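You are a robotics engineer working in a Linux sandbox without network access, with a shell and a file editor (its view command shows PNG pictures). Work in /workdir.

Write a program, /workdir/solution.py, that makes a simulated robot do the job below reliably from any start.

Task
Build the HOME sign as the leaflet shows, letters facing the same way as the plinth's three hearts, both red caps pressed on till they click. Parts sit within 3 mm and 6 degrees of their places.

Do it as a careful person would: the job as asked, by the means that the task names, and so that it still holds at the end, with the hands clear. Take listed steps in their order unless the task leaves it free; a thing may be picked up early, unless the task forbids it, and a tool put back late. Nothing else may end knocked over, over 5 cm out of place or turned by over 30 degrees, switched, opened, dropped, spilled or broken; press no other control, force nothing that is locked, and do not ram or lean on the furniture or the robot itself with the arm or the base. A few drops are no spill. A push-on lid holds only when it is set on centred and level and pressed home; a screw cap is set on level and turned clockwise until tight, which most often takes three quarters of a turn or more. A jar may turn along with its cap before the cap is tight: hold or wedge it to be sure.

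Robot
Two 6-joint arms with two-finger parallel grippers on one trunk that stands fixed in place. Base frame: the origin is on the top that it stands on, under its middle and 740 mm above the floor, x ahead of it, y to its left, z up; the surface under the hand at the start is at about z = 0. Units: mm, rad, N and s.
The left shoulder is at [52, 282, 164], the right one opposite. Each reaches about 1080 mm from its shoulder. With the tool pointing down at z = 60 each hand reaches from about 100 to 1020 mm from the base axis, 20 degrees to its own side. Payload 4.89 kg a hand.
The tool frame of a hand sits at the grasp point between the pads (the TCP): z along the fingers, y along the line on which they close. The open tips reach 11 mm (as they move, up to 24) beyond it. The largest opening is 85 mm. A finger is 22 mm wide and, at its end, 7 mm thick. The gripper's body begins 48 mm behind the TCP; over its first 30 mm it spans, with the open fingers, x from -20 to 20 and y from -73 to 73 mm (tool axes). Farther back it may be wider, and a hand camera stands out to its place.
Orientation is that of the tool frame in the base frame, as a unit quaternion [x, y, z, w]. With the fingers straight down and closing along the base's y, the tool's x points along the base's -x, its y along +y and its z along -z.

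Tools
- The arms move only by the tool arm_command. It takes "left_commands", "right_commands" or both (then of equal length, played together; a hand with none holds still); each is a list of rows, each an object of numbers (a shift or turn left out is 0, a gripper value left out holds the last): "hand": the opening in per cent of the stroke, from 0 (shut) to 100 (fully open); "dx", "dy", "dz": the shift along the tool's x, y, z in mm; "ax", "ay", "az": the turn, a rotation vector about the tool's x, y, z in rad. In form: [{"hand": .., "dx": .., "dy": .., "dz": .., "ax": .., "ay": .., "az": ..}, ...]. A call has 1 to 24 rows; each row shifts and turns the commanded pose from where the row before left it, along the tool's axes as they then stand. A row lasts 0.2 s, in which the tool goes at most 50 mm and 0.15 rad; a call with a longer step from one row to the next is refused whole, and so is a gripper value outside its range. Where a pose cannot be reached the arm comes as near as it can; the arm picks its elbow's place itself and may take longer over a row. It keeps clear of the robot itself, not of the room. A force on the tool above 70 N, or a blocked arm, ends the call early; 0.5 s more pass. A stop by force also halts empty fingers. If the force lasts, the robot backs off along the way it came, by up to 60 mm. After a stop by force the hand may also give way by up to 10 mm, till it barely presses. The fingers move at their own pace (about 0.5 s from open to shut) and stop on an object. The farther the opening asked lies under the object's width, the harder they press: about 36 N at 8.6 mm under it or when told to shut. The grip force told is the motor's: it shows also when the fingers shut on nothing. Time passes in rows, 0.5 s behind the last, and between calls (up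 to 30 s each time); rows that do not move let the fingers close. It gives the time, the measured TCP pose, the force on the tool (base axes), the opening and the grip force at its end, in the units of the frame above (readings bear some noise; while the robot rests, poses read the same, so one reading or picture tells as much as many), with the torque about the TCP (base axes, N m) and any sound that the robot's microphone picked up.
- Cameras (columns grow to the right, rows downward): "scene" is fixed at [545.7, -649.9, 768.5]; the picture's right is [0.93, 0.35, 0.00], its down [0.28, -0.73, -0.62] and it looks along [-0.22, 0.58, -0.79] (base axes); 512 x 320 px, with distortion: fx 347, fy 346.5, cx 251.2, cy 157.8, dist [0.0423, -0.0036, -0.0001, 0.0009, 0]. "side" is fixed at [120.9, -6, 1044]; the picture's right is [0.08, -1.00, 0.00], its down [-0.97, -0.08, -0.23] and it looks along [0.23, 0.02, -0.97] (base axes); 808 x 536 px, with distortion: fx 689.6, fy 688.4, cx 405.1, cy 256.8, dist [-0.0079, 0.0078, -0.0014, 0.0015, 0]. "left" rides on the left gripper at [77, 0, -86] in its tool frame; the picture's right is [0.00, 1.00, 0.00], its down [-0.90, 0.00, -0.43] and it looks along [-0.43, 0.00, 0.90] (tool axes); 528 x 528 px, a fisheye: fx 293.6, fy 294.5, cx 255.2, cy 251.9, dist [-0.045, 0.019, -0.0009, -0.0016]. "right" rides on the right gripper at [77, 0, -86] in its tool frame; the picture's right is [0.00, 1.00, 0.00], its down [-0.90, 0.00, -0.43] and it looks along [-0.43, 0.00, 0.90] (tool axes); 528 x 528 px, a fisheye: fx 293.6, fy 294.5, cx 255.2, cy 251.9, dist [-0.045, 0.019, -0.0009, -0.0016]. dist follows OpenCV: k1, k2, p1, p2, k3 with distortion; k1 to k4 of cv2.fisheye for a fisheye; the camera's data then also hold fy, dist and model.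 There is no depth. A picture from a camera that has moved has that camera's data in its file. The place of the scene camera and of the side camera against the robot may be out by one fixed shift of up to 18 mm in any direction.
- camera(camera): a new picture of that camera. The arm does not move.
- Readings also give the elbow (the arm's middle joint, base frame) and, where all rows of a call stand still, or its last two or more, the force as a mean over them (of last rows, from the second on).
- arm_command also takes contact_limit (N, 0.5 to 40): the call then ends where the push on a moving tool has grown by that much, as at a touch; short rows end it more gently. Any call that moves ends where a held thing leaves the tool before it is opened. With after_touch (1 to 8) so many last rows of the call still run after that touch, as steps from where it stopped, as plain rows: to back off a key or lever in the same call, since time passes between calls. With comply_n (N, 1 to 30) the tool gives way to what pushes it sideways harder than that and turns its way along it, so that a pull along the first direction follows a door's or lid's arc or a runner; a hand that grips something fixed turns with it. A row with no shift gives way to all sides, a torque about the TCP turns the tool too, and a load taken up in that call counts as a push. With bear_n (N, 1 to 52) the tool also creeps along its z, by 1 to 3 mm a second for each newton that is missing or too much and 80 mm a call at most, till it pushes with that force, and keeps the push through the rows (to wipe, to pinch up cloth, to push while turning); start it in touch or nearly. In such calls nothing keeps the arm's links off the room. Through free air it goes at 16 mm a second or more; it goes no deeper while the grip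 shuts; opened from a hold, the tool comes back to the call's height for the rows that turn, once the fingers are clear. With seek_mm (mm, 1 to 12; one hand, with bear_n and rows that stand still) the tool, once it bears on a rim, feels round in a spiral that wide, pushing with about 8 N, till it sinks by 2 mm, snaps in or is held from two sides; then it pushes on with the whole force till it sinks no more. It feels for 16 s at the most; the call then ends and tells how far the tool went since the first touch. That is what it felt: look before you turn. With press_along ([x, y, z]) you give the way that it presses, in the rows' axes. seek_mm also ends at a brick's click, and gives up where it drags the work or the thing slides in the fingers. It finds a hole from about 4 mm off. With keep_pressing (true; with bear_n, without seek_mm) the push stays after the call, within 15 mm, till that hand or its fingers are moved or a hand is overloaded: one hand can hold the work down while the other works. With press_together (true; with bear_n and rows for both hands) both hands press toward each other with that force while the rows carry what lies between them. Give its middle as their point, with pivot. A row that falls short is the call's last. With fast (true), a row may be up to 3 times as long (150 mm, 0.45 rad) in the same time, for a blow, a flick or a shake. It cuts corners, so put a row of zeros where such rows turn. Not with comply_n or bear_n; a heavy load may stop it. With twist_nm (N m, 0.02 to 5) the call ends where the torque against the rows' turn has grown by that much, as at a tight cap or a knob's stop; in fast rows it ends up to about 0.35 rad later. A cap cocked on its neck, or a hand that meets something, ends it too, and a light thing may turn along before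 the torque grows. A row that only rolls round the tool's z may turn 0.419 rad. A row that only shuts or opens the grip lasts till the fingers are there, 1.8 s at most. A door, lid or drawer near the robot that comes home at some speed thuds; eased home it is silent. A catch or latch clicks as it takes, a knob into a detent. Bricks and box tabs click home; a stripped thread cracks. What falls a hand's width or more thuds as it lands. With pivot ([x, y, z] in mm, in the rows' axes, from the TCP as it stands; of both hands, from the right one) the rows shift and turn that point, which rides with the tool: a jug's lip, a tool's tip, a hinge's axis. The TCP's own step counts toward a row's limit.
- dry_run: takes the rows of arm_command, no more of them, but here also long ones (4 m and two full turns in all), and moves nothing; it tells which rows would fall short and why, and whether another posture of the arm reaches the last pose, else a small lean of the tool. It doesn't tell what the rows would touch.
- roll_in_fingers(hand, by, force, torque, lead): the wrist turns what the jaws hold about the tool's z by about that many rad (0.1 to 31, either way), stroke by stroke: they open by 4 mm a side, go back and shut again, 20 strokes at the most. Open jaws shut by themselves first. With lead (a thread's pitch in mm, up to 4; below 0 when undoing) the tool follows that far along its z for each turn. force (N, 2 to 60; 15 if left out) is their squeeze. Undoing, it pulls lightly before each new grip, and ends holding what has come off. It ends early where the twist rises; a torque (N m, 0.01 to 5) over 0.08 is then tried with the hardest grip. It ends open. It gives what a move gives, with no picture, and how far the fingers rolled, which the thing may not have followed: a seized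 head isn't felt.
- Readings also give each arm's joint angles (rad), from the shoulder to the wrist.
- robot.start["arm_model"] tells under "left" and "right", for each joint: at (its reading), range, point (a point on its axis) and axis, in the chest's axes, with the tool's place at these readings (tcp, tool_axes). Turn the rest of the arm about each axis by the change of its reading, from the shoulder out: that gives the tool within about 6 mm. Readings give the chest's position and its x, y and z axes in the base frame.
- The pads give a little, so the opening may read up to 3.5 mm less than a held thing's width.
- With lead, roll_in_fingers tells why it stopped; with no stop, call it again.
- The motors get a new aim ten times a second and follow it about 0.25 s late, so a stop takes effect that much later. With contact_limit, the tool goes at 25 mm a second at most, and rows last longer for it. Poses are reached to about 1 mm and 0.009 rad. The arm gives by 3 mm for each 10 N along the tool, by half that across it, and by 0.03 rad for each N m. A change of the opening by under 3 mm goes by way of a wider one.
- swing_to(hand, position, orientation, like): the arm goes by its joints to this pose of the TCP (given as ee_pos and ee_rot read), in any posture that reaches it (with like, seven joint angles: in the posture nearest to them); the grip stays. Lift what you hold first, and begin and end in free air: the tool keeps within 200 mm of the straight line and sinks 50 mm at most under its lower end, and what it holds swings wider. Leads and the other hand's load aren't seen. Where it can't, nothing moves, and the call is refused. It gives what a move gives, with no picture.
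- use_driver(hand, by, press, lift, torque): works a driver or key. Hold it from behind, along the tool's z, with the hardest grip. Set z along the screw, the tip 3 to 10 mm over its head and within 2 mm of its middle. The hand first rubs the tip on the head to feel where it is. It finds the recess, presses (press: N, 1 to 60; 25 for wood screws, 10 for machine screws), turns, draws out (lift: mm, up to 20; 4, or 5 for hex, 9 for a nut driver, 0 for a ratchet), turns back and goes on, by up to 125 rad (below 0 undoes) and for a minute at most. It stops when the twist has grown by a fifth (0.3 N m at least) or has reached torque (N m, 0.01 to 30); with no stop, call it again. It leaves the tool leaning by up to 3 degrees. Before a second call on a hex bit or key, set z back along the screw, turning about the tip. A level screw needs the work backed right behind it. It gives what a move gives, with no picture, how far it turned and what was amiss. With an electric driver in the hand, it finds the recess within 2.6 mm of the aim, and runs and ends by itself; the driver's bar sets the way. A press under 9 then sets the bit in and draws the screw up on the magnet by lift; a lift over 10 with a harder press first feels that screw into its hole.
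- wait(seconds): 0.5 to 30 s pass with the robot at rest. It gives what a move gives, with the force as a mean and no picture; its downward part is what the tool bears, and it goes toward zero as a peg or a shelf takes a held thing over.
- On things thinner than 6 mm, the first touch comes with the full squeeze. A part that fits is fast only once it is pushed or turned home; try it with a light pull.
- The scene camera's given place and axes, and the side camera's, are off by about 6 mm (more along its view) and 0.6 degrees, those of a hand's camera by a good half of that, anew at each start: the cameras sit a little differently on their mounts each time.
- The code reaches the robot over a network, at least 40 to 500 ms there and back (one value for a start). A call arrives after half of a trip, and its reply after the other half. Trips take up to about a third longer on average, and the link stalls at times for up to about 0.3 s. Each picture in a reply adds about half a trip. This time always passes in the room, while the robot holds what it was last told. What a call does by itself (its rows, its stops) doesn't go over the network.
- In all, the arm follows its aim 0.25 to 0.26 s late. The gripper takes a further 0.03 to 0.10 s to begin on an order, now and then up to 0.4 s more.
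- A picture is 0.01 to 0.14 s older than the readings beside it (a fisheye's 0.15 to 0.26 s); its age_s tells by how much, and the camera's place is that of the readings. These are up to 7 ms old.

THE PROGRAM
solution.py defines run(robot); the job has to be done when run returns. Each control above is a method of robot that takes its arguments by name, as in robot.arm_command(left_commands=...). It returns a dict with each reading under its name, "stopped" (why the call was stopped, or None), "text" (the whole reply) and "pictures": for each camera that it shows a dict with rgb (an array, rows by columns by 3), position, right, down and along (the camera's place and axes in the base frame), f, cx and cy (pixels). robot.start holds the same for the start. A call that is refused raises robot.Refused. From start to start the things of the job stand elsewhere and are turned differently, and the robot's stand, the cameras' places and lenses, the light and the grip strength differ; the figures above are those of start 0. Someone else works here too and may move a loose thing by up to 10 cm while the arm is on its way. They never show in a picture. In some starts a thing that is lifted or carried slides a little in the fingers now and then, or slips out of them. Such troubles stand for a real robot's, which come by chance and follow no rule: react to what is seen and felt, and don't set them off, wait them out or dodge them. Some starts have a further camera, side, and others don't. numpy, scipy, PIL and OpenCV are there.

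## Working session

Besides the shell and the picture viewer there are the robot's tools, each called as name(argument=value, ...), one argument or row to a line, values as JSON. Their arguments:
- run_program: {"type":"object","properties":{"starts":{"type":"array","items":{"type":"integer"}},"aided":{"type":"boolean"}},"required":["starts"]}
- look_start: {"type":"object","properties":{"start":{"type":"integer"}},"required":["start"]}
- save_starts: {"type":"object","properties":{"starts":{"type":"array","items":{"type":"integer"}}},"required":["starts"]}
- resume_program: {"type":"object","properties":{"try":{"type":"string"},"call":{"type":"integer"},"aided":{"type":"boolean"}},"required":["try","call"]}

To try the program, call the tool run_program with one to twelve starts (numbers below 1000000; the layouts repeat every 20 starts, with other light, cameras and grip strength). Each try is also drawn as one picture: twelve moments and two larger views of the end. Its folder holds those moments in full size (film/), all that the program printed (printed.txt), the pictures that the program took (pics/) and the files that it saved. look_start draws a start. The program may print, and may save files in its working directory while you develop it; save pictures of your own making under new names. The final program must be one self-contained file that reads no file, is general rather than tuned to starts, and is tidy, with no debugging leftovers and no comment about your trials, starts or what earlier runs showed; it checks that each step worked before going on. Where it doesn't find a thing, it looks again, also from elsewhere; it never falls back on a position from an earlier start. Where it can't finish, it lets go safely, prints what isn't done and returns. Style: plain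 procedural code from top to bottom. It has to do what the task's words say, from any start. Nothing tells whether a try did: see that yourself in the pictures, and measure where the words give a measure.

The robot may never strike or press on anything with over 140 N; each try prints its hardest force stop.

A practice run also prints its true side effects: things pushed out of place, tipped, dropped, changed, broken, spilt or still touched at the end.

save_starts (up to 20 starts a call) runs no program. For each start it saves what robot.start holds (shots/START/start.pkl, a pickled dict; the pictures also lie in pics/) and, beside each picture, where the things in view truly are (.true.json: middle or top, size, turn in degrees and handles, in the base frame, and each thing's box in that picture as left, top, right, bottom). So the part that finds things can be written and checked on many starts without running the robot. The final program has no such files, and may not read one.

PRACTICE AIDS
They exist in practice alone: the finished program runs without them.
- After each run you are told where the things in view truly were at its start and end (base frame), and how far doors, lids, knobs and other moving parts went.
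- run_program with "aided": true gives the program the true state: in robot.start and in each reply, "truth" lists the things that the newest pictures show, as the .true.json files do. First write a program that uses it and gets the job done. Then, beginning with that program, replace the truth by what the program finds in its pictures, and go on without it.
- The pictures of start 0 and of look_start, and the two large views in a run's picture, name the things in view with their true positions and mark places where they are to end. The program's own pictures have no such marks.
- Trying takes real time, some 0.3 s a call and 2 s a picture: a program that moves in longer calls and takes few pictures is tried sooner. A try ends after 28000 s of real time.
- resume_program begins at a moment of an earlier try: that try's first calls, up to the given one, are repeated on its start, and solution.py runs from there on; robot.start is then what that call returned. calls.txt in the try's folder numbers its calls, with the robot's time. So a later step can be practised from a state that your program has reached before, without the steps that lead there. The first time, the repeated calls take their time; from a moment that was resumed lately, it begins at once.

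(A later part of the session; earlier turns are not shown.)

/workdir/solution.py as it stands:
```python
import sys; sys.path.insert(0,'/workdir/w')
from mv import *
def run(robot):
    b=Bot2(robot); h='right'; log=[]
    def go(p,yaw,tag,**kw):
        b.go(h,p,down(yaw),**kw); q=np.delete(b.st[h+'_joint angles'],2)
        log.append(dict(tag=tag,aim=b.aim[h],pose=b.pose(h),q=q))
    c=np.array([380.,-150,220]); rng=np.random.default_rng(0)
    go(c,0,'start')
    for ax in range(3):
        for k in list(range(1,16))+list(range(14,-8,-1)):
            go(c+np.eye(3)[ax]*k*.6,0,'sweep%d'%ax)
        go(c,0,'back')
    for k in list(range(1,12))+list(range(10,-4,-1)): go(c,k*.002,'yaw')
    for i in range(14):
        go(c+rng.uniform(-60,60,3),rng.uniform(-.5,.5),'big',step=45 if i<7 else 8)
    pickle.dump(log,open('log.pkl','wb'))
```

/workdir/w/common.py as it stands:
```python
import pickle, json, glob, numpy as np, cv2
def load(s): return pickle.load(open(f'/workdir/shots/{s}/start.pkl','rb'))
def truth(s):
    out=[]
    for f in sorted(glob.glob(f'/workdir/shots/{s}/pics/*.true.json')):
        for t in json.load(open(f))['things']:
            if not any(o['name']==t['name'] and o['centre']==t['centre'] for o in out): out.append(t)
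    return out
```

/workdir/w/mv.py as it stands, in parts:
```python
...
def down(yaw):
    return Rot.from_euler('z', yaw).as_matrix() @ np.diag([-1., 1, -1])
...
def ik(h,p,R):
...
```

```bash
cd /workdir/w; python3 -c "
from mv import *
L=pickle.load(open('../runs/006_start0/log.pkl','rb'))
np.set_printoptions(precision=1,formatter={'float':lambda x:'%6.1f'%x})
q0=ik('right',*L[0]['aim']); prev=q0
for l in L:
    qa=ik('right',*l['aim'])
    if l['tag'] in('sweep1','start'): print((qa-q0)*1e3,(l['q']-q0)*1e3,l['pose'][0]-l['aim'][0])
    if l['tag']=='yaw': print('yaw %.1f %.1f'%((qa-q0)[5]*1e3,(l['q']-q0)[5]*1e3),end='; ')
    if l['tag']=='big': print('big',np.sign(qa-prev).astype(int),(l['q']-qa)*1e3,(ik('right',*l['pose'])-l['q'])[:3]*1e3,l['pose'][0]-l['aim'][0])
    prev=qa
"
```

```text
[   0.0    0.0    0.0    0.0    0.0    0.0] [   0.2    2.1   10.8   14.9    0.2    0.2] [  -0.4    0.5   -4.3]
[   1.4    1.0   -0.8    0.2    0.0    1.4] [   0.2    2.1   -1.2   -1.1    0.2    0.2] [   0.2    0.6    0.1]
[   2.8    2.1   -1.7    0.4    0.0    2.8] [   0.2    2.1   -1.2    0.9    0.2    0.2] [   0.2    0.0    0.1]
[   4.2    3.1   -2.5    0.6    0.0    4.2] [   3.2    2.1   -3.2    0.9    0.2    3.2] [   0.0    0.5    0.2]
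[   5.6    4.2   -3.3    0.8    0.0    5.6] [   3.2    4.1   -3.2    2.9    0.2    3.2] [   0.5   -0.1   -0.4]
[   7.0    5.2   -4.1    1.0    0.0    7.0] [   5.2    5.1   -3.2    2.9    0.2    5.2] [   0.0    0.4   -0.6]
[   8.4    6.2   -5.0    1.3    0.0    8.4] [   5.2    5.1   -3.2    2.9    0.2    5.2] [   0.0   -0.2   -0.6]
[   9.8    7.3   -5.8    1.5    0.0    9.8] [  10.2    9.1   -6.2    2.9    0.2   10.2] [   0.5    1.2   -0.5]
[  11.2    8.3   -6.7    1.7    0.0   11.2] [  10.2    9.1   -6.2    2.9    0.2   10.2] [   0.4    0.6   -0.5]
[  12.6    9.4   -7.5    1.9    0.0   12.6] [  10.2    7.1   -4.2    2.9    0.2   10.2] [  -0.4   -0.5   -0.5]
[  13.9   10.4   -8.3    2.1    0.0   13.9] [  12.2    7.1   -3.2    4.9    0.2   12.2] [  -0.5   -0.5   -1.2]
[  15.3   11.4   -9.2    2.3    0.0   15.3] [  12.2   11.1   -4.2    5.9    0.2   12.2] [   0.2   -0.8   -1.2]
[  16.7   12.5  -10.0    2.5    0.0   16.7] [  14.2   11.1   -6.2    5.9    0.2   14.2] [  -0.1   -0.4   -1.2]
[  18.1   13.5  -10.9    2.7    0.0   18.1] [  14.2   14.1   -8.2    5.9    0.2   14.2] [   0.7   -0.6   -1.4]
[  19.5   14.6  -11.7    2.9    0.0   19.5] [  16.2   14.1   -9.2    4.9    0.2   16.2] [   0.3   -0.3   -0.2]
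[  20.8   15.6  -12.6    3.1    0.0   20.8] [  21.2   16.1  -11.2    4.9    0.2   21.2] [  -0.2    0.8   -0.2]
[  19.5   14.6  -11.7    2.9    0.0   19.5] [  21.2   16.1  -11.2    4.9    0.2   21.2] [  -0.2    1.4   -0.2]
[  18.1   13.5  -10.9    2.7    0.0   18.1] [  17.2   14.1   -9.2    4.9    0.2   17.2] [   0.2    0.8   -0.5]
[  16.7   12.5  -10.0    2.5    0.0   16.7] [  16.2   11.1   -8.2    4.9    0.2   16.2] [  -0.5    0.1   -0.4]
[  15.3   11.4   -9.2    2.3    0.0   15.3] [  16.2   11.1   -8.2    4.9    0.2   16.2] [  -0.5    0.7   -0.4]
[  13.9   10.4   -8.3    2.1    0.0   13.9] [  14.2   11.1   -6.2    2.9    0.2   12.2] [   0.0    0.5   -0.4]
[  12.6    9.4   -7.5    1.9    0.0   12.6] [  14.2    7.1   -4.2    2.9    0.2   14.2] [  -1.1    0.8   -0.3]
[  11.2    8.3   -6.7    1.7    0.0   11.2] [  10.2    5.1   -6.2    0.9    0.2   10.2] [  -0.7    0.3    0.6]
[   9.8    7.3   -5.8    1.5    0.0    9.8] [  10.2    7.1   -4.2    2.9    0.2   10.2] [  -0.6    0.7   -0.5]
[   8.4    6.2   -5.0    1.3    0.0    8.4] [  10.2    7.1   -4.2    2.9    0.2   10.2] [  -0.6    1.3   -0.4]
[   7.0    5.2   -4.1    1.0    0.0    7.0] [   9.2    5.1   -3.2    2.9    0.2    9.2] [  -0.4    1.2   -0.7]
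[   5.6    4.2   -3.3    0.8    0.0    5.6] [   5.2    4.1   -4.2   -1.1    0.2    5.2] [   0.0    0.9    0.6]
[   4.2    3.1   -2.5    0.6    0.0    4.2] [   5.2    4.1   -4.2   -1.1    0.2    5.2] [   0.0    1.5    0.5]
[   2.8    2.1   -1.7    0.4    0.0    2.8] [   2.2    0.1   -1.2   -1.1    0.2    2.2] [   0.0    0.4    0.3]
[   1.4    1.0   -0.8    0.2    0.0    1.4] [   2.2    2.1   -1.2   -1.1    0.2    2.2] [   0.0    1.0    0.3]
[   0.0    0.0    0.0    0.0    0.0    0.0] [   0.2   -1.9    0.8   -1.1    0.2    0.2] [  -0.8    0.2    0.3]
[  -1.4   -1.0    0.8   -0.2    0.0   -1.4] [  -1.8   -1.9    0.8   -1.1    0.2   -1.8] [   0.0    0.5    0.1]
[  -2.8   -2.1    1.6   -0.4    0.0   -2.8] [  -4.8   -1.9    0.8   -1.1    0.2   -4.8] [   0.7    0.2    0.2]
[  -4.2   -3.1    2.5   -0.6    0.0   -4.2] [  -6.8   -4.9    2.8   -2.1    0.2   -6.8] [   0.4    0.0    0.8]
[  -5.6   -4.1    3.3   -0.9    0.0   -5.6] [  -6.8   -6.9    3.8   -2.1    0.2   -6.8] [  -0.7    0.4    0.6]
[  -7.1   -5.2    4.1   -1.1    0.0   -7.1] [  -6.8   -6.9    3.8   -2.1    0.2   -6.8] [  -0.7    1.0    0.5]
[  -8.5   -6.2    4.9   -1.3    0.0   -8.5] [  -8.8   -7.9    3.8   -2.1    0.2   -8.8] [  -0.5    0.3    0.7]
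[  -9.9   -7.2    5.7   -1.5    0.0   -9.9] [ -13.8   -7.9    7.8   -1.1    0.2  -13.8] [   0.2   -0.4   -0.1]
yaw -2.0 0.2; yaw -4.0 -1.8; yaw -6.0 -11.8; yaw -8.0 -11.8; yaw -10.0 -11.8; yaw -12.0 -11.8; yaw -14.0 -11.8; yaw -16.0 -20.8; yaw -18.0 -16.8; yaw -20.0 -16.8; yaw -22.0 -16.8; yaw -20.0 -16.8; yaw -18.0 -16.8; yaw -16.0 -16.8; yaw -14.0 -16.8; yaw -12.0 -8.8; yaw -10.0 -8.8; yaw -8.0 -8.8; yaw -6.0 -8.8; yaw -4.0 -8.8; yaw -2.0 0.2; yaw 0.0 0.2; yaw 2.0 0.2; yaw 4.0 0.2; yaw 6.0 9.2; big [-1  1  1  1  0  1] [   1.0   -1.0    4.1    4.2    0.2    3.5] [   1.1    0.0   -1.0] [  -1.1    0.9   -0.7]
big [ 1  1 -1 -1  0 -1] [   4.4   -4.3    2.7    3.4    3.2   -0.1] [   1.1    0.5    0.7] [  -1.7    1.0    0.6]
big [ 1 -1 -1 -1  0  1] [  -0.3   -0.8    0.9    2.1   -1.8   -1.5] [   1.1    0.9    0.5] [  -0.2    0.7   -0.4]
big [-1 -1  1  1  0 -1] [   2.0   -8.3    7.8    5.5    2.2    5.7] [   1.6    3.1   -1.0] [  -2.1    0.7   -0.7]
big [ 1  1  1  1  0 -1] [   0.2   -3.7   -2.2   -8.9   -3.8   -0.1] [   0.4    1.9   -2.6] [  -0.9    0.8    2.0]
big [-1 -1  1 -1  0 -1] [   9.3   -0.4    1.3    0.9   -1.8    6.5] [   2.1    1.5   -0.8] [  -2.3    3.6   -0.4]
big [ 1  1 -1 -1  0 -1] [   1.1    1.9    4.9    3.7    2.2    1.0] [   2.0    1.2   -2.7] [  -0.2    0.8   -2.0]
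big [1 1 1 1 0 1] [  -1.0    2.7   -0.6    1.1    0.2   -0.1] [   1.2    1.4   -1.2] [   0.8    0.6   -0.8]
big [ 1 -1  1  1  0  1] [   3.2   -3.1    2.9    3.8    5.2   -1.6] [   0.6    1.2   -0.0] [  -0.5    0.0   -0.1]
big [-1  1 -1 -1  0 -1] [   1.5   -0.4    0.3   -2.2    2.2    6.3] [   2.0    2.0   -1.6] [  -1.1    0.5   -0.4]
big [-1 -1  1  1  0 -1] [  -4.3    0.7    3.1    0.9   -3.8   -4.4] [   0.8    1.6   -1.9] [   0.5   -0.4   -1.4]
big [ 1  1  1  1  0 -1] [  -2.2    0.8    1.7    0.5    2.2   -4.0] [   1.9    0.1   -0.9] [   0.2   -0.5   -0.7]
big [ 1 -1 -1 -1  0  1] [  -1.7   -3.1    3.8    2.7    0.2   -0.4] [   2.2    0.4   -0.5] [  -0.7   -0.5   -0.4]
big [-1  1  1  1  0 -1] [  -2.0   -1.8    1.2    1.4   -1.8   -9.8] [   0.2    0.4   -0.3] [   0.5    0.1    0.5]
```

```bash
cd /workdir
mkdir -p w/src; cat > w/src/p0_head.py <<'E'
"""Builds the HOME sign: four letter blocks onto the plinth's dowels, then the rail, then two caps.

Everything is measured with the hand cameras. Poses are 4x4 matrices in the base frame; mm and rad.
A thing's own frame has z up along its hole; the letter, and the plinth's hearts, face its -y.
"""
import itertools
from types import SimpleNamespace

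import cv2
import numpy as np
from scipy.spatial.transform import Rotation

HANDS = ("left", "right")
SIDE = {"left": 1.0, "right": -1.0}
X, Y, Z = np.eye(3)


class Trouble(Exception):
    """A step did not work out; the job looks at the table again and has another go."""


# ---------------------------------------------------------------- poses

def pose(p=(0, 0, 0), turn=(0, 0, 0)):
    """A pose from a position and a rotation vector or matrix."""
    T = np.eye(4)
    turn = np.asarray(turn, float)
    T[:3, :3] = turn if turn.ndim == 2 else cv2.Rodrigues(turn.reshape(3, 1))[0]
    T[:3, 3] = p
    return T


def inverse(T):
    return pose(-T[:3, :3].T @ T[:3, 3], T[:3, :3].T)


def apply(T, points):
    return np.asarray(points, float) @ T[:3, :3].T + T[:3, 3]


def shifted(T, by):
    return pose(T[:3, 3] + by, T[:3, :3])


def rotation_vector(R):
    return Rotation.from_matrix(R).as_rotvec()


def apart(A, B):
    """Distance and angle between two poses."""
    return np.linalg.norm(A[:3, 3] - B[:3, 3]), np.linalg.norm(rotation_vector(A[:3, :3].T @ B[:3, :3]))


def unit(v):
    return v / np.maximum(np.linalg.norm(v, axis=-1, keepdims=True), 1e-9)


def pointing_down(p, yaw=0.0, lean=0.0):
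    """A tool pose with the fingers down, leaned about their closing line; at yaw 0 the camera is on the near side."""
    return pose(p, yaw * Z) @ pose(turn=(np.pi + lean) * Y)

E
cat > w/src/p1_motion.py <<'E'

# ---------------------------------------------------------------- arms

def read_arm(start):
    """Link lengths and joint ranges of the left arm; the right one is its mirror image."""
    model = start["arm_model"]["left"]
    base, shoulder, _, elbow, wrist1, wrist2, wrist3 = np.array(model["point"])
    across, ahead = np.array(model["axis"][1]), np.array(model["axis"][5])

    def in_plane(v):
        return np.linalg.norm(v - (v @ across) * across)

    return SimpleNamespace(base=base + start["chest position"], upper=in_plane(elbow - shoulder),
                           fore=in_plane(wrist1 - elbow), offset=abs((wrist2 - base) @ across),
                           wrist=abs((wrist3 - wrist2) @ ahead), tool=np.linalg.norm(model["tcp"] - wrist3),
                           limits=np.delete(model["range"], 2, axis=0))


def mirrored(hand, T):
    M = np.diag([1, SIDE[hand], 1, 1])
    return M @ T @ M


def forward(arm, hand, q):
    """The tool pose at these six joint angles."""
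    T = pose(arm.base, -q[0] * Z) @ pose(turn=q[1] * Y) @ pose(arm.upper * Z, q[2] * Y)
    T = T @ pose(arm.fore * Z, -q[3] * Y) @ pose((arm.wrist, -arm.offset, 0), (q[4] - np.pi / 2) * X)
    return mirrored(hand, T @ pose(-arm.tool * Z, q[5] * Z) @ pose(turn=np.pi * Y))


def joints(arm, hand, T, margin=0.0):
    """The joint angles for a tool pose, elbow up, or None where it is out of range."""
    T = mirrored(hand, T)
    x, z = T[:3, 0], T[:3, 2]
    centre = T[:3, 3] - arm.tool * z - arm.base
    radius = np.hypot(centre[0], centre[1])
    if radius < arm.offset + 20:
        return None
    heading = np.arctan2(centre[1], centre[0]) + np.arcsin(arm.offset / radius)
    ahead = np.array([np.cos(heading), np.sin(heading), 0])
    across = np.array([-ahead[1], ahead[0], 0])
    axis = unit(np.cross(z, across))
    wrist = centre - arm.wrist * axis
    out, up = wrist @ ahead, wrist[2]
    bend = (out ** 2 + up ** 2 - arm.upper ** 2 - arm.fore ** 2) / (2 * arm.upper * arm.fore)
    if abs(bend) > 1 - margin:
        return None
    elbow = np.arccos(bend)
    shoulder = np.arctan2(out, up) - np.arctan2(arm.fore * np.sin(elbow), arm.upper + arm.fore * bend)
    q = np.array([-heading, shoulder, elbow, shoulder + elbow - np.arctan2(-axis[2], axis @ ahead),
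                  np.pi / 2 + np.arctan2(z @ across, z @ np.cross(across, axis)),
                  np.arctan2(np.cross(z, axis) @ x, -axis @ x)])
    return q if np.all((q > arm.limits[:, 0] + margin) & (q < arm.limits[:, 1] - margin)) else None


def tool_pose(job, hand):
    return pose(job.reading[hand + "_ee_pos"], Rotation.from_quat(job.reading[hand + "_ee_rot"]).as_matrix())


def opening(job, hand):
    return job.reading[hand + "_grip_width"]


def force(job, hand):
    return np.array(job.reading[hand + "_contact_force"])


def rows_through(poses):
    rows = []
    for A, B in zip(poses, poses[1:]):
        step = inverse(A) @ B
        values = [*step[:3, 3], *rotation_vector(step[:3, :3])]
        rows.append(dict(zip(("dx", "dy", "dz", "ax", "ay", "az"), map(float, values))))
    return rows


def between(A, B, s):
    turn = rotation_vector(A[:3, :3].T @ B[:3, :3])
    return pose((1 - s) * A[:3, 3] + s * B[:3, 3], A[:3, :3]) @ pose(turn=s * turn)


def eased(poses, step):
    """Poses one row apart along a chain of poses, slow at both ends."""
    gaps = [apart(A, B) for A, B in zip(poses, poses[1:])]
    marks = np.cumsum([0] + [max(d / step, a / 0.14, 1e-6) for d, a in gaps])
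    count = int(np.ceil(marks[-1] + 2)) if marks[-1] > 0.3 else 1
    speed = np.minimum(1, np.minimum(np.arange(count) + 1, count - np.arange(count)) / 3)
    out = [poses[0]]
    for at in np.cumsum(speed) / speed.sum() * marks[-1]:
        i = min(np.searchsorted(marks, at) - 1, len(gaps) - 1)
        out.append(between(poses[i], poses[i + 1], (at - marks[i]) / (marks[i + 1] - marks[i])))
    return out


def command(job, hand, rows, **options):
    """Plays the rows and tells why they were stopped, or None."""
    for first in range(0, len(rows), 24):
        job.reading = job.robot.arm_command(**{hand + "_commands": rows[first:first + 24]}, **options)
        if job.reading["stopped"]:
            break
    return job.reading["stopped"]


def follow(job, hand, poses, step=45.0):
    """Moves through free air along the poses."""
    stopped = command(job, hand, rows_through(eased([tool_pose(job, hand)] + list(poses), step)) + [{"dx": 0.0}])
    distance, angle = apart(tool_pose(job, hand), poses[-1])
    if stopped or distance > 10 or angle > 0.06:
        raise Trouble(f"the {hand} hand did not arrive: {stopped or 'it fell short'}")


def set_opening(job, hand, width):
    command(job, hand, [{"hand": float(np.clip(width / 0.85, 0, 100))}])


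def sweep(arm, hand, A, B, straight):
    """Poses from A to B, in a line or round the arm's base, with the wrist turning the way that its range allows."""
    qa, qb = joints(arm, hand, A, -0.01), joints(arm, hand, B)
    if qa is None or qb is None:
        return [B]
    count = int(max(apart(A, B)[0] / 70, np.abs(qa - qb).max() / 0.45)) + 1
    poses = []
    for s in np.arange(1, count) / count:
        T = forward(arm, hand, (1 - s) * qa + s * qb)
        line = (1 - s) * A[:3, 3] + s * B[:3, 3]
        T[:3, 3] = line if straight else (T[0, 3], T[1, 3], line[2])
        poses.append(T)
    return poses + [B]


def robot_reaches(job, hand, poses):
    """Asks the robot whether the arm can follow these poses without meeting itself."""
    picks = np.unique(np.linspace(0, len(poses) - 1, 24).round().astype(int))
    try:
        rows = rows_through([tool_pose(job, hand)] + [poses[i] for i in picks])
        return "short" not in job.robot.dry_run(**{hand + "_commands": rows})["text"]
    except job.robot.Refused:
        return False


def parking_pose(arm, hand):
    """High up and turned inward, which swings the shoulder back out of the other arm's way."""
    return forward(arm, hand, np.array([0.44, -0.2, 1.0, 0.8, np.pi / 2, 0.44]))

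E
cat > w/collect.py <<'E'

import pickle
def run(robot):
    job=SimpleNamespace(robot=robot,reading=robot.start,arm=read_arm(robot.start)); arm=job.arm
    shots=[]; log=open('log.txt','w')
    def go(h,B):
        A=tool_pose(job,h); z=max(A[2,3],B[2,3],190)
        A1=shifted(A,(z-A[2,3])*Z); B1=shifted(B,(z-B[2,3])*Z)
        if z>400: A1=A if A[2,3]>280 else shifted(A,(280-A[2,3])*Z); B1=B if B[2,3]>280 else shifted(B,(280-B[2,3])*Z)
        if joints(arm,h,B,.02) is None: return False
        for st in (True,False):
            P=[A1]+sweep(arm,h,A1,B1,st)+[B]
            if robot_reaches(job,h,P):
                follow(job,h,P); return True
        return False
    def shot(h,tag):
        r=robot.camera(camera=h); p=r['pictures'][h]
        shots.append(dict(h=h,tag=tag,pic=p,T=tool_pose(job,h),w=opening(job,h),truth=r.get('truth')))
    for h in HANDS:
        print(h,'out',go(h,pointing_down((420,430*SIDE[h],300))),file=log); shot(h,'survey')
    for h in HANDS:
        print(h,'in',go(h,pointing_down((420,130*SIDE[h],300))),file=log); shot(h,'survey')
        go(h,pointing_down((420,430*SIDE[h],300)))
    for h in HANDS: print(h,'park',go(h,parking_pose(arm,h)),tool_pose(job,h)[:3,3],file=log)
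    T={}
    for s in shots:
        for t in s['truth']: T.setdefault(t['name'],t)
    for h in HANDS:
        c=np.array(T['sign plinth']['centre'],float); y0=np.radians(T['sign plinth']['yaw'])
        yaws=sorted((y0+np.arange(4)*np.pi/2+np.pi)%(2*np.pi)-np.pi)
        for y in yaws:
            ok=go(h,pointing_down((c[0],c[1],170),y)); print(h,'plinth',y,ok,file=log)
            if ok: shot(h,'sign plinth')
        for n,t in T.items():
            if ('block' in n and h=='left') or (n in('sign rail','red dowel cap') and h=='right'):
                for y in (-1.2,1.2):
                    ok=go(h,pointing_down((*t['centre'][:2],130),y)); print(h,n,t['centre'],y,ok,file=log)
                    if ok: shot(h,n)
        print(h,'park',go(h,parking_pose(arm,h)),file=log)
    pickle.dump(shots,open('shots.pkl','wb'))
E
cat w/src/p0_head.py w/src/p1_motion.py w/collect.py > solution.py; cd w; python3 -c "
import sys; sys.path.insert(0,'..')
from solution import *; from common import load
np.set_printoptions(suppress=True,precision=3)
for s in (0,16):
  d=load(s); arm=read_arm(d); job=SimpleNamespace(reading=d)
  for h in HANDS:
    q=joints(arm,h,tool_pose(job,h)); print(q,d[h+'_joint angles'],apart(forward(arm,h,q),tool_pose(job,h)),parking_pose(arm,h)[:3,3])
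print(arm, pointing_down((0,0,0)))
R=rows_through(eased([pose(),pose((400,0,0))],45)); print([round(r['dx'],1) for r in R])
R=rows_through(eased([pose(),pose((20,0,0))],45)); print([round(r['dx'],1) for r in R])
"
```

```text
[ 0.055 -0.088  1.887  1.799  1.571  0.055] [0.056, -0.112, 0.0, 1.651, 1.539, 1.571, 0.056] (np.float64(1.3923737144427707e-13), np.float64(1.359551494620367e-16)) [271.472 172.388 711.682]
[0.382 0.258 1.564 1.822 1.571 0.382] [0.382, 0.229, 0.0, 1.344, 1.573, 1.571, 0.382] (np.float64(5.684341886080802e-14), np.float64(1.0311960171737845e-16)) [ 271.472 -172.388  711.682]
[-1.543  0.053  1.792  1.845  1.571 -1.543] [-1.543, 0.019, 0.0, 1.569, 1.588, 1.571, -1.543] (np.float64(1.1368683772161603e-13), np.float64(1.5663479530986335e-16)) [271.44  172.463 711.419]
[0.598 0.281 1.593 1.875 1.571 0.598] [0.597, 0.239, 0.0, 1.389, 1.628, 1.571, 0.597] (np.float64(8.938446871844352e-14), np.float64(1.2809115030072114e-16)) [ 271.44  -172.463  711.419]
namespace(base=array([ 60. , 420.1, 163.8]), upper=np.float64(425.0755583126496), fore=np.float64(392.0113217197835), offset=np.float64(133.98890000000003), wrist=np.float64(100.01672), tool=np.float64(142.1), limits=array([[-2.967,  2.967],
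       [-1.658,  1.955],
       [ 0.035,  2.862],
       [-1.152,  4.765],
       [-2.967,  2.967],
       [-3.054,  3.054]])) [[-1.  0.  0.  0.]
 [ 0.  1.  0.  0.]
 [-0.  0. -1.  0.]
 [ 0.  0.  0.  1.]]
[14.8, 29.6, 44.4, 44.4, 44.4, 44.4, 44.4, 44.4, 44.4, 29.6, 14.8]
[5.0, 10.0, 5.0]
```

```bash
cd /workdir; python3 - <<'E'
s=open('w/src/p1_motion.py').read()
s=s.replace('tool=np.linalg.norm(model["tcp"] - wrist3),','tool=(model["tcp"] - wrist2) @ along,')
s=s.replace('    across, ahead = np.array(model["axis"][1]), np.array(model["axis"][5])','    across, ahead, along = np.array([model["axis"][1], model["axis"][5], model["tool_axes"][2]])')
open('w/src/p1_motion.py','w').write(s)
E
cat w/src/p0_head.py w/src/p1_motion.py w/collect.py > solution.py; cd w; python3 -c "
import sys; sys.path.insert(0,'..')
from solution import *; from common import load
np.set_printoptions(suppress=True,precision=3)
for s in (0,16):
  d=load(s); arm=read_arm(d); job=SimpleNamespace(reading=d)
  for h in HANDS:
    q=joints(arm,h,tool_pose(job,h)); print(q,d[h+'_joint angles'],parking_pose(arm,h)[:3,3])
"
```

```text
[ 0.055 -0.112  1.651  1.539  1.571  0.055] [0.056, -0.112, 0.0, 1.651, 1.539, 1.571, 0.056] [271.472 172.388 611.682]
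[0.382 0.228 1.344 1.572 1.571 0.382] [0.382, 0.229, 0.0, 1.344, 1.573, 1.571, 0.382] [ 271.472 -172.388  611.682]
[-1.543  0.019  1.569  1.588  1.571 -1.543] [-1.543, 0.019, 0.0, 1.569, 1.588, 1.571, -1.543] [271.44  172.463 611.399]
[0.598 0.239 1.387 1.627 1.571 0.598] [0.597, 0.239, 0.0, 1.389, 1.628, 1.571, 0.597] [ 271.44  -172.463  611.399]
```

run_program(
  starts=[23,25,31,33,36,37],
  aided=true,
)

```text
start 23: the program ran to its end; ended at 145 s after 86 calls; force stops 0; side effects: none; picture: runs/007_start23/film.png
truly, at the start (base frame, mm): sign plinth middle [224.0, -92.0, 50.0], turned -4.0 degrees; black letter block middle [470.0, 63.0, 27.0], turned -71.0 degrees; white letter block middle [384.0, 244.0, 27.0], turned 27.0 degrees; blue letter block middle [402.0, 148.0, 27.0], turned 98.0 degrees; purple letter block middle [280.0, 84.0, 27.0], turned -73.0 degrees; sign rail middle [327.0, -370.0, 18.0], turned 162.0 degrees; red dowel cap middle [315.0, -198.0, 10.0], turned -85.0 degrees; red dowel cap middle [201.0, -519.0, 15.0], turned -133.0 degrees; sign leaflet middle [645.0, -125.0, 133.0], turned -90.0 degrees; rail tray middle [349.0, -427.0, 8.0], turned -95.0 degrees; letter tray middle [357.0, 166.0, 8.0], turned -90.0 degrees
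truly, at the end (base frame, mm): sign plinth middle [224.0, -92.0, 50.0], turned -4.0 degrees; black letter block middle [470.0, 63.0, 27.0], turned -71.0 degrees; white letter block middle [384.0, 244.0, 27.0], turned 27.0 degrees; blue letter block middle [402.0, 148.0, 27.0], turned 98.0 degrees; purple letter block middle [280.0, 84.0, 27.0], turned -73.0 degrees; sign rail middle [327.0, -370.0, 18.0], turned 162.0 degrees; red dowel cap middle [315.0, -198.0, 10.0], turned -85.0 degrees; red dowel cap middle [201.0, -519.0, 15.0], turned -133.0 degrees

start 25: the program ran to its end; ended at 103 s after 76 calls; force stops 0; side effects: none; picture: runs/007_start25/film.png
truly, at the start (base frame, mm): sign plinth middle [277.0, -147.0, 50.0], turned 24.0 degrees; black letter block middle [316.0, 229.0, 27.0], turned -59.0 degrees; white letter block middle [253.0, 141.0, 27.0], turned 21.0 degrees; blue letter block middle [476.0, -159.0, 22.0], turned -125.0 degrees; purple letter block middle [256.0, 286.0, 27.0], turned 81.0 degrees; sign rail middle [425.0, -365.0, 15.0], turned 122.0 degrees; red dowel cap middle [219.0, -348.0, 15.0], turned -174.0 degrees; red dowel cap middle [299.0, -379.0, 15.0], turned 174.0 degrees; sign leaflet middle [638.0, -105.0, 133.0], turned -90.0 degrees; rail tray middle [350.0, -395.0, 8.0], turned -90.0 degrees; letter tray middle [339.0, 209.0, 8.0], turned -103.0 degrees
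truly, at the end (base frame, mm): sign plinth middle [277.0, -147.0, 50.0], turned 24.0 degrees; black letter block middle [316.0, 229.0, 27.0], turned -59.0 degrees; white letter block middle [253.0, 141.0, 27.0], turned 21.0 degrees; blue letter block middle [476.0, -159.0, 22.0], turned -125.0 degrees; purple letter block middle [256.0, 286.0, 27.0], turned 81.0 degrees; sign rail middle [425.0, -365.0, 15.0], turned 122.0 degrees; red dowel cap middle [219.0, -348.0, 15.0], turned -174.0 degrees; red dowel cap middle [299.0, -379.0, 15.0], turned 174.0 degrees

start 31: the program ran to its end; ended at 143 s after 87 calls; force stops 0; side effects: none; picture: runs/007_start31/film.png
truly, at the start (base frame, mm): sign plinth middle [145.0, -220.0, 50.0], turned 141.0 degrees; black letter block middle [436.0, 159.0, 27.0], turned 90.0 degrees; white letter block middle [452.0, 6.0, 27.0], turned -173.0 degrees; blue letter block middle [435.0, -125.0, 22.0], turned 156.0 degrees; purple letter block middle [222.0, 49.0, 27.0], turned 155.0 degrees; sign rail middle [342.0, -484.0, 19.0], turned 160.0 degrees; red dowel cap middle [341.0, -324.0, 10.0], turned 1.0 degrees; red dowel cap middle [445.0, -206.0, 10.0], turned 43.0 degrees; sign leaflet middle [643.0, -171.0, 133.0], turned -91.0 degrees; letter tray middle [337.0, 99.0, 8.0], turned -99.0 degrees; rail tray middle [318.0, -547.0, 8.0], turned -73.0 degrees
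truly, at the end (base frame, mm): sign plinth middle [145.0, -220.0, 50.0], turned 141.0 degrees; black letter block middle [436.0, 159.0, 27.0], turned 90.0 degrees; white letter block middle [452.0, 6.0, 27.0], turned -173.0 degrees; blue letter block middle [435.0, -125.0, 22.0], turned 156.0 degrees; purple letter block middle [222.0, 49.0, 27.0], turned 155.0 degrees; sign rail middle [342.0, -484.0, 19.0], turned 160.0 degrees; red dowel cap middle [341.0, -324.0, 10.0], turned 1.0 degrees; red dowel cap middle [445.0, -206.0, 10.0], turned 43.0 degrees

start 33: the program ran to its end; ended at 167 s after 86 calls; force stops 0; side effects: none; picture: runs/007_start33/film.png
truly, at the start (base frame, mm): sign plinth middle [376.0, -133.0, 50.0], turned 153.0 degrees; black letter block middle [455.0, 245.0, 27.0], turned 174.0 degrees; white letter block middle [383.0, 226.0, 27.0], turned 90.0 degrees; blue letter block middle [257.0, 112.0, 27.0], turned -19.0 degrees; purple letter block middle [286.0, 224.0, 27.0], turned 169.0 degrees; sign rail middle [411.0, -365.0, 18.0], turned -143.0 degrees; red dowel cap middle [209.0, -134.0, 10.0], turned 136.0 degrees; red dowel cap middle [179.0, -399.0, 10.0], turned 7.0 degrees; sign leaflet middle [638.0, -105.0, 133.0], turned -90.0 degrees; letter tray middle [339.0, 235.0, 8.0], turned -78.0 degrees; rail tray middle [359.0, -393.0, 8.0], turned -92.0 degrees
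truly, at the end (base frame, mm): sign plinth middle [376.0, -133.0, 50.0], turned 153.0 degrees; black letter block middle [455.0, 245.0, 27.0], turned 174.0 degrees; white letter block middle [383.0, 226.0, 27.0], turned 90.0 degrees; blue letter block middle [257.0, 112.0, 27.0], turned -19.0 degrees; purple letter block middle [286.0, 224.0, 27.0], turned 169.0 degrees; sign rail middle [411.0, -365.0, 18.0], turned -143.0 degrees; red dowel cap middle [209.0, -134.0, 10.0], turned 136.0 degrees; red dowel cap middle [179.0, -399.0, 10.0], turned 7.0 degrees

start 36: the program crashed; ended at 11 s after 5 calls; force stops 0; side effects: none; picture: runs/007_start36/film.png
truly, at the start (base frame, mm): sign plinth middle [322.0, 236.0, 50.0], turned -11.0 degrees; black letter block middle [366.0, 128.0, 22.0], turned 20.0 degrees; white letter block middle [402.0, 595.0, 27.0], turned 130.0 degrees; blue letter block middle [354.0, 501.0, 27.0], turned 154.0 degrees; purple letter block middle [266.0, 577.0, 27.0], turned -89.0 degrees; sign rail middle [332.0, -158.0, 19.0], turned -120.0 degrees; red dowel cap middle [265.0, 125.0, 10.0], turned 43.0 degrees; red dowel cap middle [284.0, -30.0, 15.0], turned -2.0 degrees; sign leaflet middle [642.0, 229.0, 133.0], turned -92.0 degrees; folded teal t-shirt middle [302.0, 1185.0, 31.0], turned -89.0 degrees; folded teal t-shirt middle [305.0, 1189.0, 10.0], turned -91.0 degrees; rail tray middle [312.0, -128.0, 8.0], turned -116.0 degrees
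truly, at the end (base frame, mm): sign plinth middle [322.0, 236.0, 50.0], turned -11.0 degrees; black letter block middle [366.0, 128.0, 22.0], turned 20.0 degrees; white letter block middle [402.0, 595.0, 27.0], turned 130.0 degrees; blue letter block middle [354.0, 501.0, 27.0], turned 154.0 degrees; purple letter block middle [266.0, 577.0, 27.0], turned -89.0 degrees; sign rail middle [332.0, -158.0, 19.0], turned -120.0 degrees; red dowel cap middle [265.0, 125.0, 10.0], turned 43.0 degrees; red dowel cap middle [284.0, -30.0, 15.0], turned -2.0 degrees; letter tray middle [329.0, 512.0, 8.0], turned -86.0 degrees; sign leaflet middle [642.0, 229.0, 133.0], turned -92.0 degrees; rail tray middle [312.0, -128.0, 8.0], turned -116.0 degrees
Traceback (most recent call last):
  File "solution.py", line 225, in run
    print(h,'out',go(h,pointing_down((420,430*SIDE[h],300))),file=log); shot(h,'survey')
                  ~~^^^^^^^^^^^^^^^^^^^^^^^^^^^^^^^^^^^^^^^^
  File "solution.py", line 219, in go
    follow(job,h,P); return True
    ~~~~~~^^^^^^^^^
  File "solution.py", line 170, in follow
    raise Trouble(f"the {hand} hand did not arrive: {stopped or 'it fell short'}")
<run_path>.Trouble: the right hand did not arrive: stopped in row 14 (right hand): the arm was blocked (forearm on something outside); the commanded pose is now the measured one

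start 37: the program ran to its end; ended at 124 s after 83 calls; force stops 0; side effects: none; picture: runs/007_start37/film.png
truly, at the start (base frame, mm): sign plinth middle [243.0, -173.0, 50.0], turned -180.0 degrees; black letter block middle [336.0, 166.0, 27.0], turned -63.0 degrees; white letter block middle [447.0, -222.0, 22.0], turned -72.0 degrees; blue letter block middle [211.0, 184.0, 27.0], turned -28.0 degrees; purple letter block middle [416.0, 209.0, 27.0], turned -18.0 degrees; sign rail middle [378.0, -529.0, 16.0], turned 151.0 degrees; red dowel cap middle [431.0, -157.0, 10.0], turned -116.0 degrees; red dowel cap middle [159.0, -286.0, 10.0], turned -31.0 degrees; sign leaflet middle [646.0, -170.0, 133.0], turned -89.0 degrees; letter tray middle [331.0, 122.0, 8.0], turned -80.0 degrees; rail tray middle [344.0, -493.0, 8.0], turned -100.0 degrees
truly, at the end (base frame, mm): sign plinth middle [243.0, -173.0, 50.0], turned -180.0 degrees; black letter block middle [336.0, 166.0, 27.0], turned -63.0 degrees; white letter block middle [447.0, -222.0, 22.0], turned -72.0 degrees; blue letter block middle [211.0, 184.0, 27.0], turned -28.0 degrees; purple letter block middle [416.0, 209.0, 27.0], turned -18.0 degrees; sign rail middle [378.0, -529.0, 16.0], turned 151.0 degrees; red dowel cap middle [431.0, -157.0, 10.0], turned -116.0 degrees; red dowel cap middle [159.0, -286.0, 10.0], turned -31.0 degrees
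```

```bash
cd /workdir; ls runs/007_start36/film runs/007_start36/pics; cat runs/007_start36/log.txt runs/007_start36/calls.txt; grep -h False runs/007_start*/log.txt; cd w; python3 -c "
from common import *
import os
f=sorted(glob.glob('../runs/007_start36/film/*'))[-1]
a=cv2.imread(f); print(a.shape)
d=load(16)['pictures']
b=[cv2.resize(a,(a.shape[1]*528//a.shape[0],528)),d['right']['rgb'][...,::-1]]
c=[d['side']['rgb'][:528,:,::-1],cv2.resize(d['scene']['rgb'][...,::-1],(845,528))]
b=np.hstack(b);c=np.hstack(c); w=max(b.shape[1],c.shape[1])
cv2.imwrite('a.png',np.vstack([np.pad(x,((0,0),(0,w-x.shape[1]),(0,0))) for x in (b,c)]))
print(load(16)['right_joint angles'],load(16)['right_elbow'])
"
```

```text
runs/007_start36/film:
00_0s.png
01_0s.png
02_0s.png
03_6s.png
04_6s.png
05_6s.png
06_6s.png
07_6s.png
08_6s.png
09_11s.png
10_11s.png
11_11s.png

runs/007_start36/pics:
000_left.json
000_left.png
000_right.json
000_right.png
000_scene.json
000_scene.png
000_side.json
000_side.png
003_left.json
003_left.png
left out True
1 0.5 s dry_run
2 4.5 s arm_command
3 5.0 s camera
4 5.6 s dry_run
5 10.5 s arm_command
left plinth -2.7227136331111534 False
left plinth -1.1519173063162569 False
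left plinth 0.41887902047863923 False
left plinth 1.9896753472735362 False
right plinth -2.7227136331111534 False
right red dowel cap [219.0, -348.0, 15.0] -1.2 False
right red dowel cap [219.0, -348.0, 15.0] 1.2 False
left plinth -3.141592653589793 False
left plinth -1.5707963267948966 False
left plinth 0.0 False
left plinth 1.5707963267948966 False
(400, 640, 3)
[0.597, 0.239, 0.0, 1.389, 1.628, 1.571, 0.597] [139.3, -358.9, 578.4]
```

View /workdir/w/a.png

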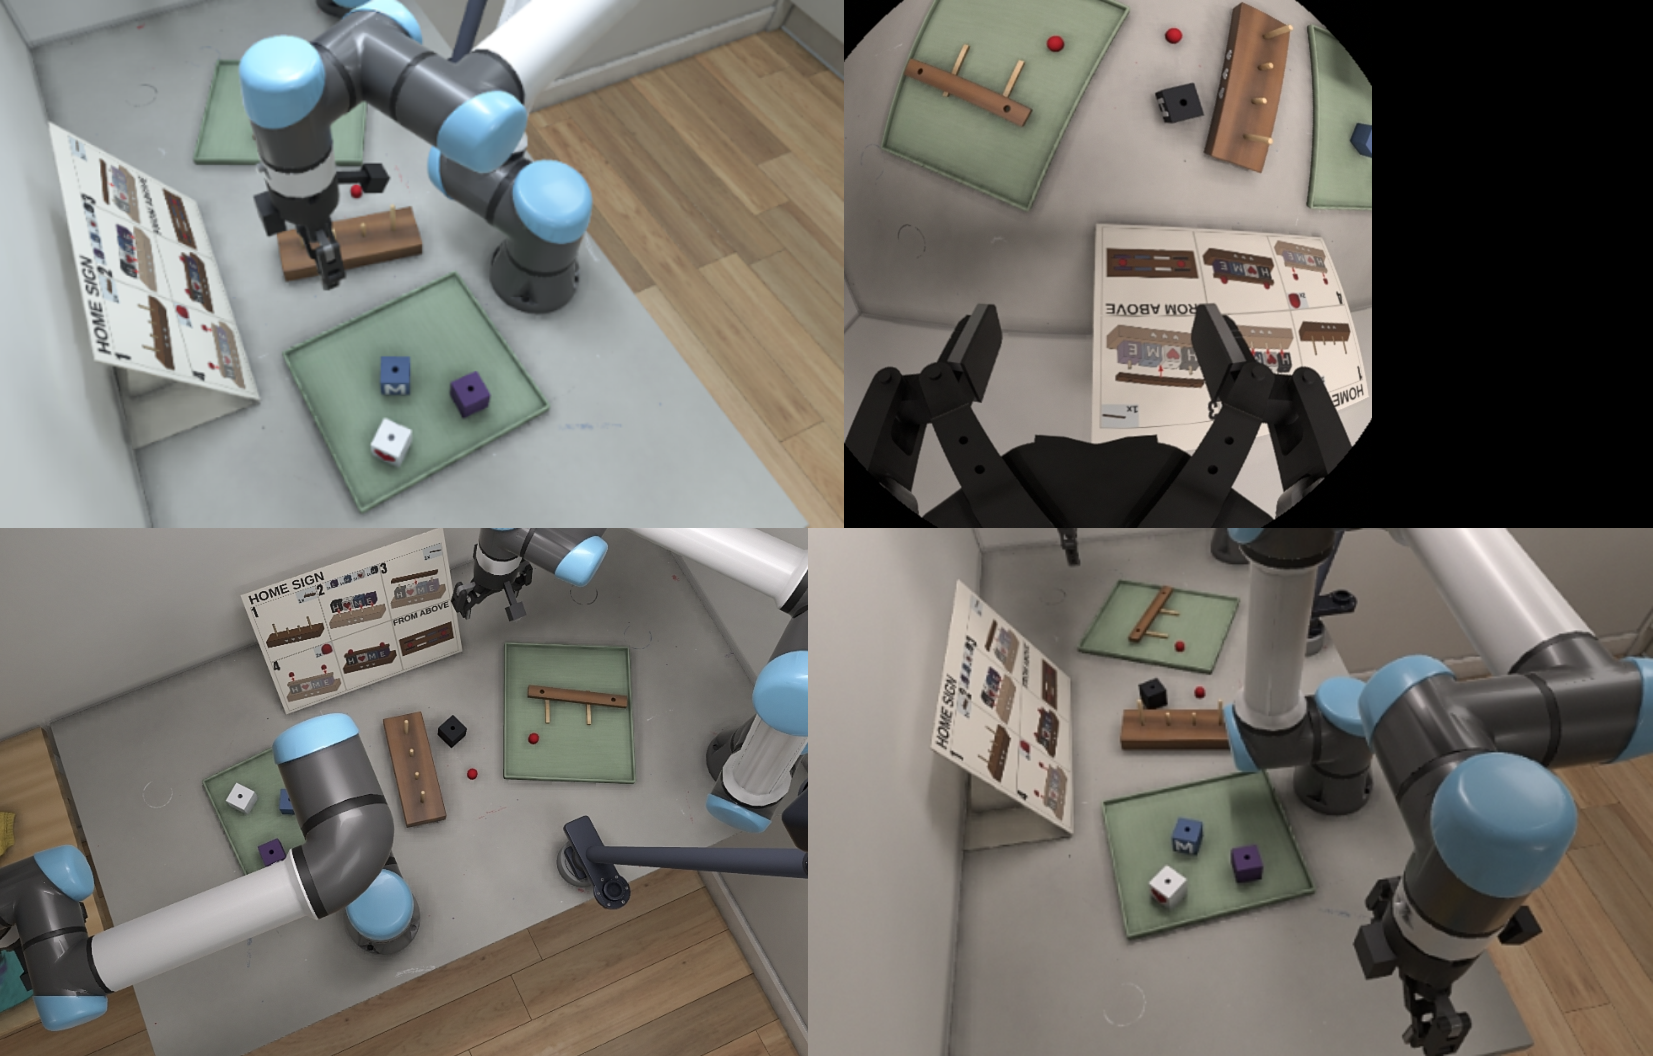

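```bash
cd /workdir
cd w; python3 -c "
from common import *
ims=[]
for s,sel in ((23,(0,3)),(25,(2,1)),(31,(2,3)),(33,(0,3)),(37,(2,3))):
    S=pickle.load(open(f'../runs/007_start{s}/shots.pkl','rb'))
    w=[x for x in S if 'white' in x['tag']]
    ims.append(np.hstack([x['pic']['rgb'][:310,:,::-1] for x in [S[sel[0]],S[sel[1]],w[0]]]))
cv2.imwrite('a.png',np.vstack(ims))"
```

```text
(no output)
```

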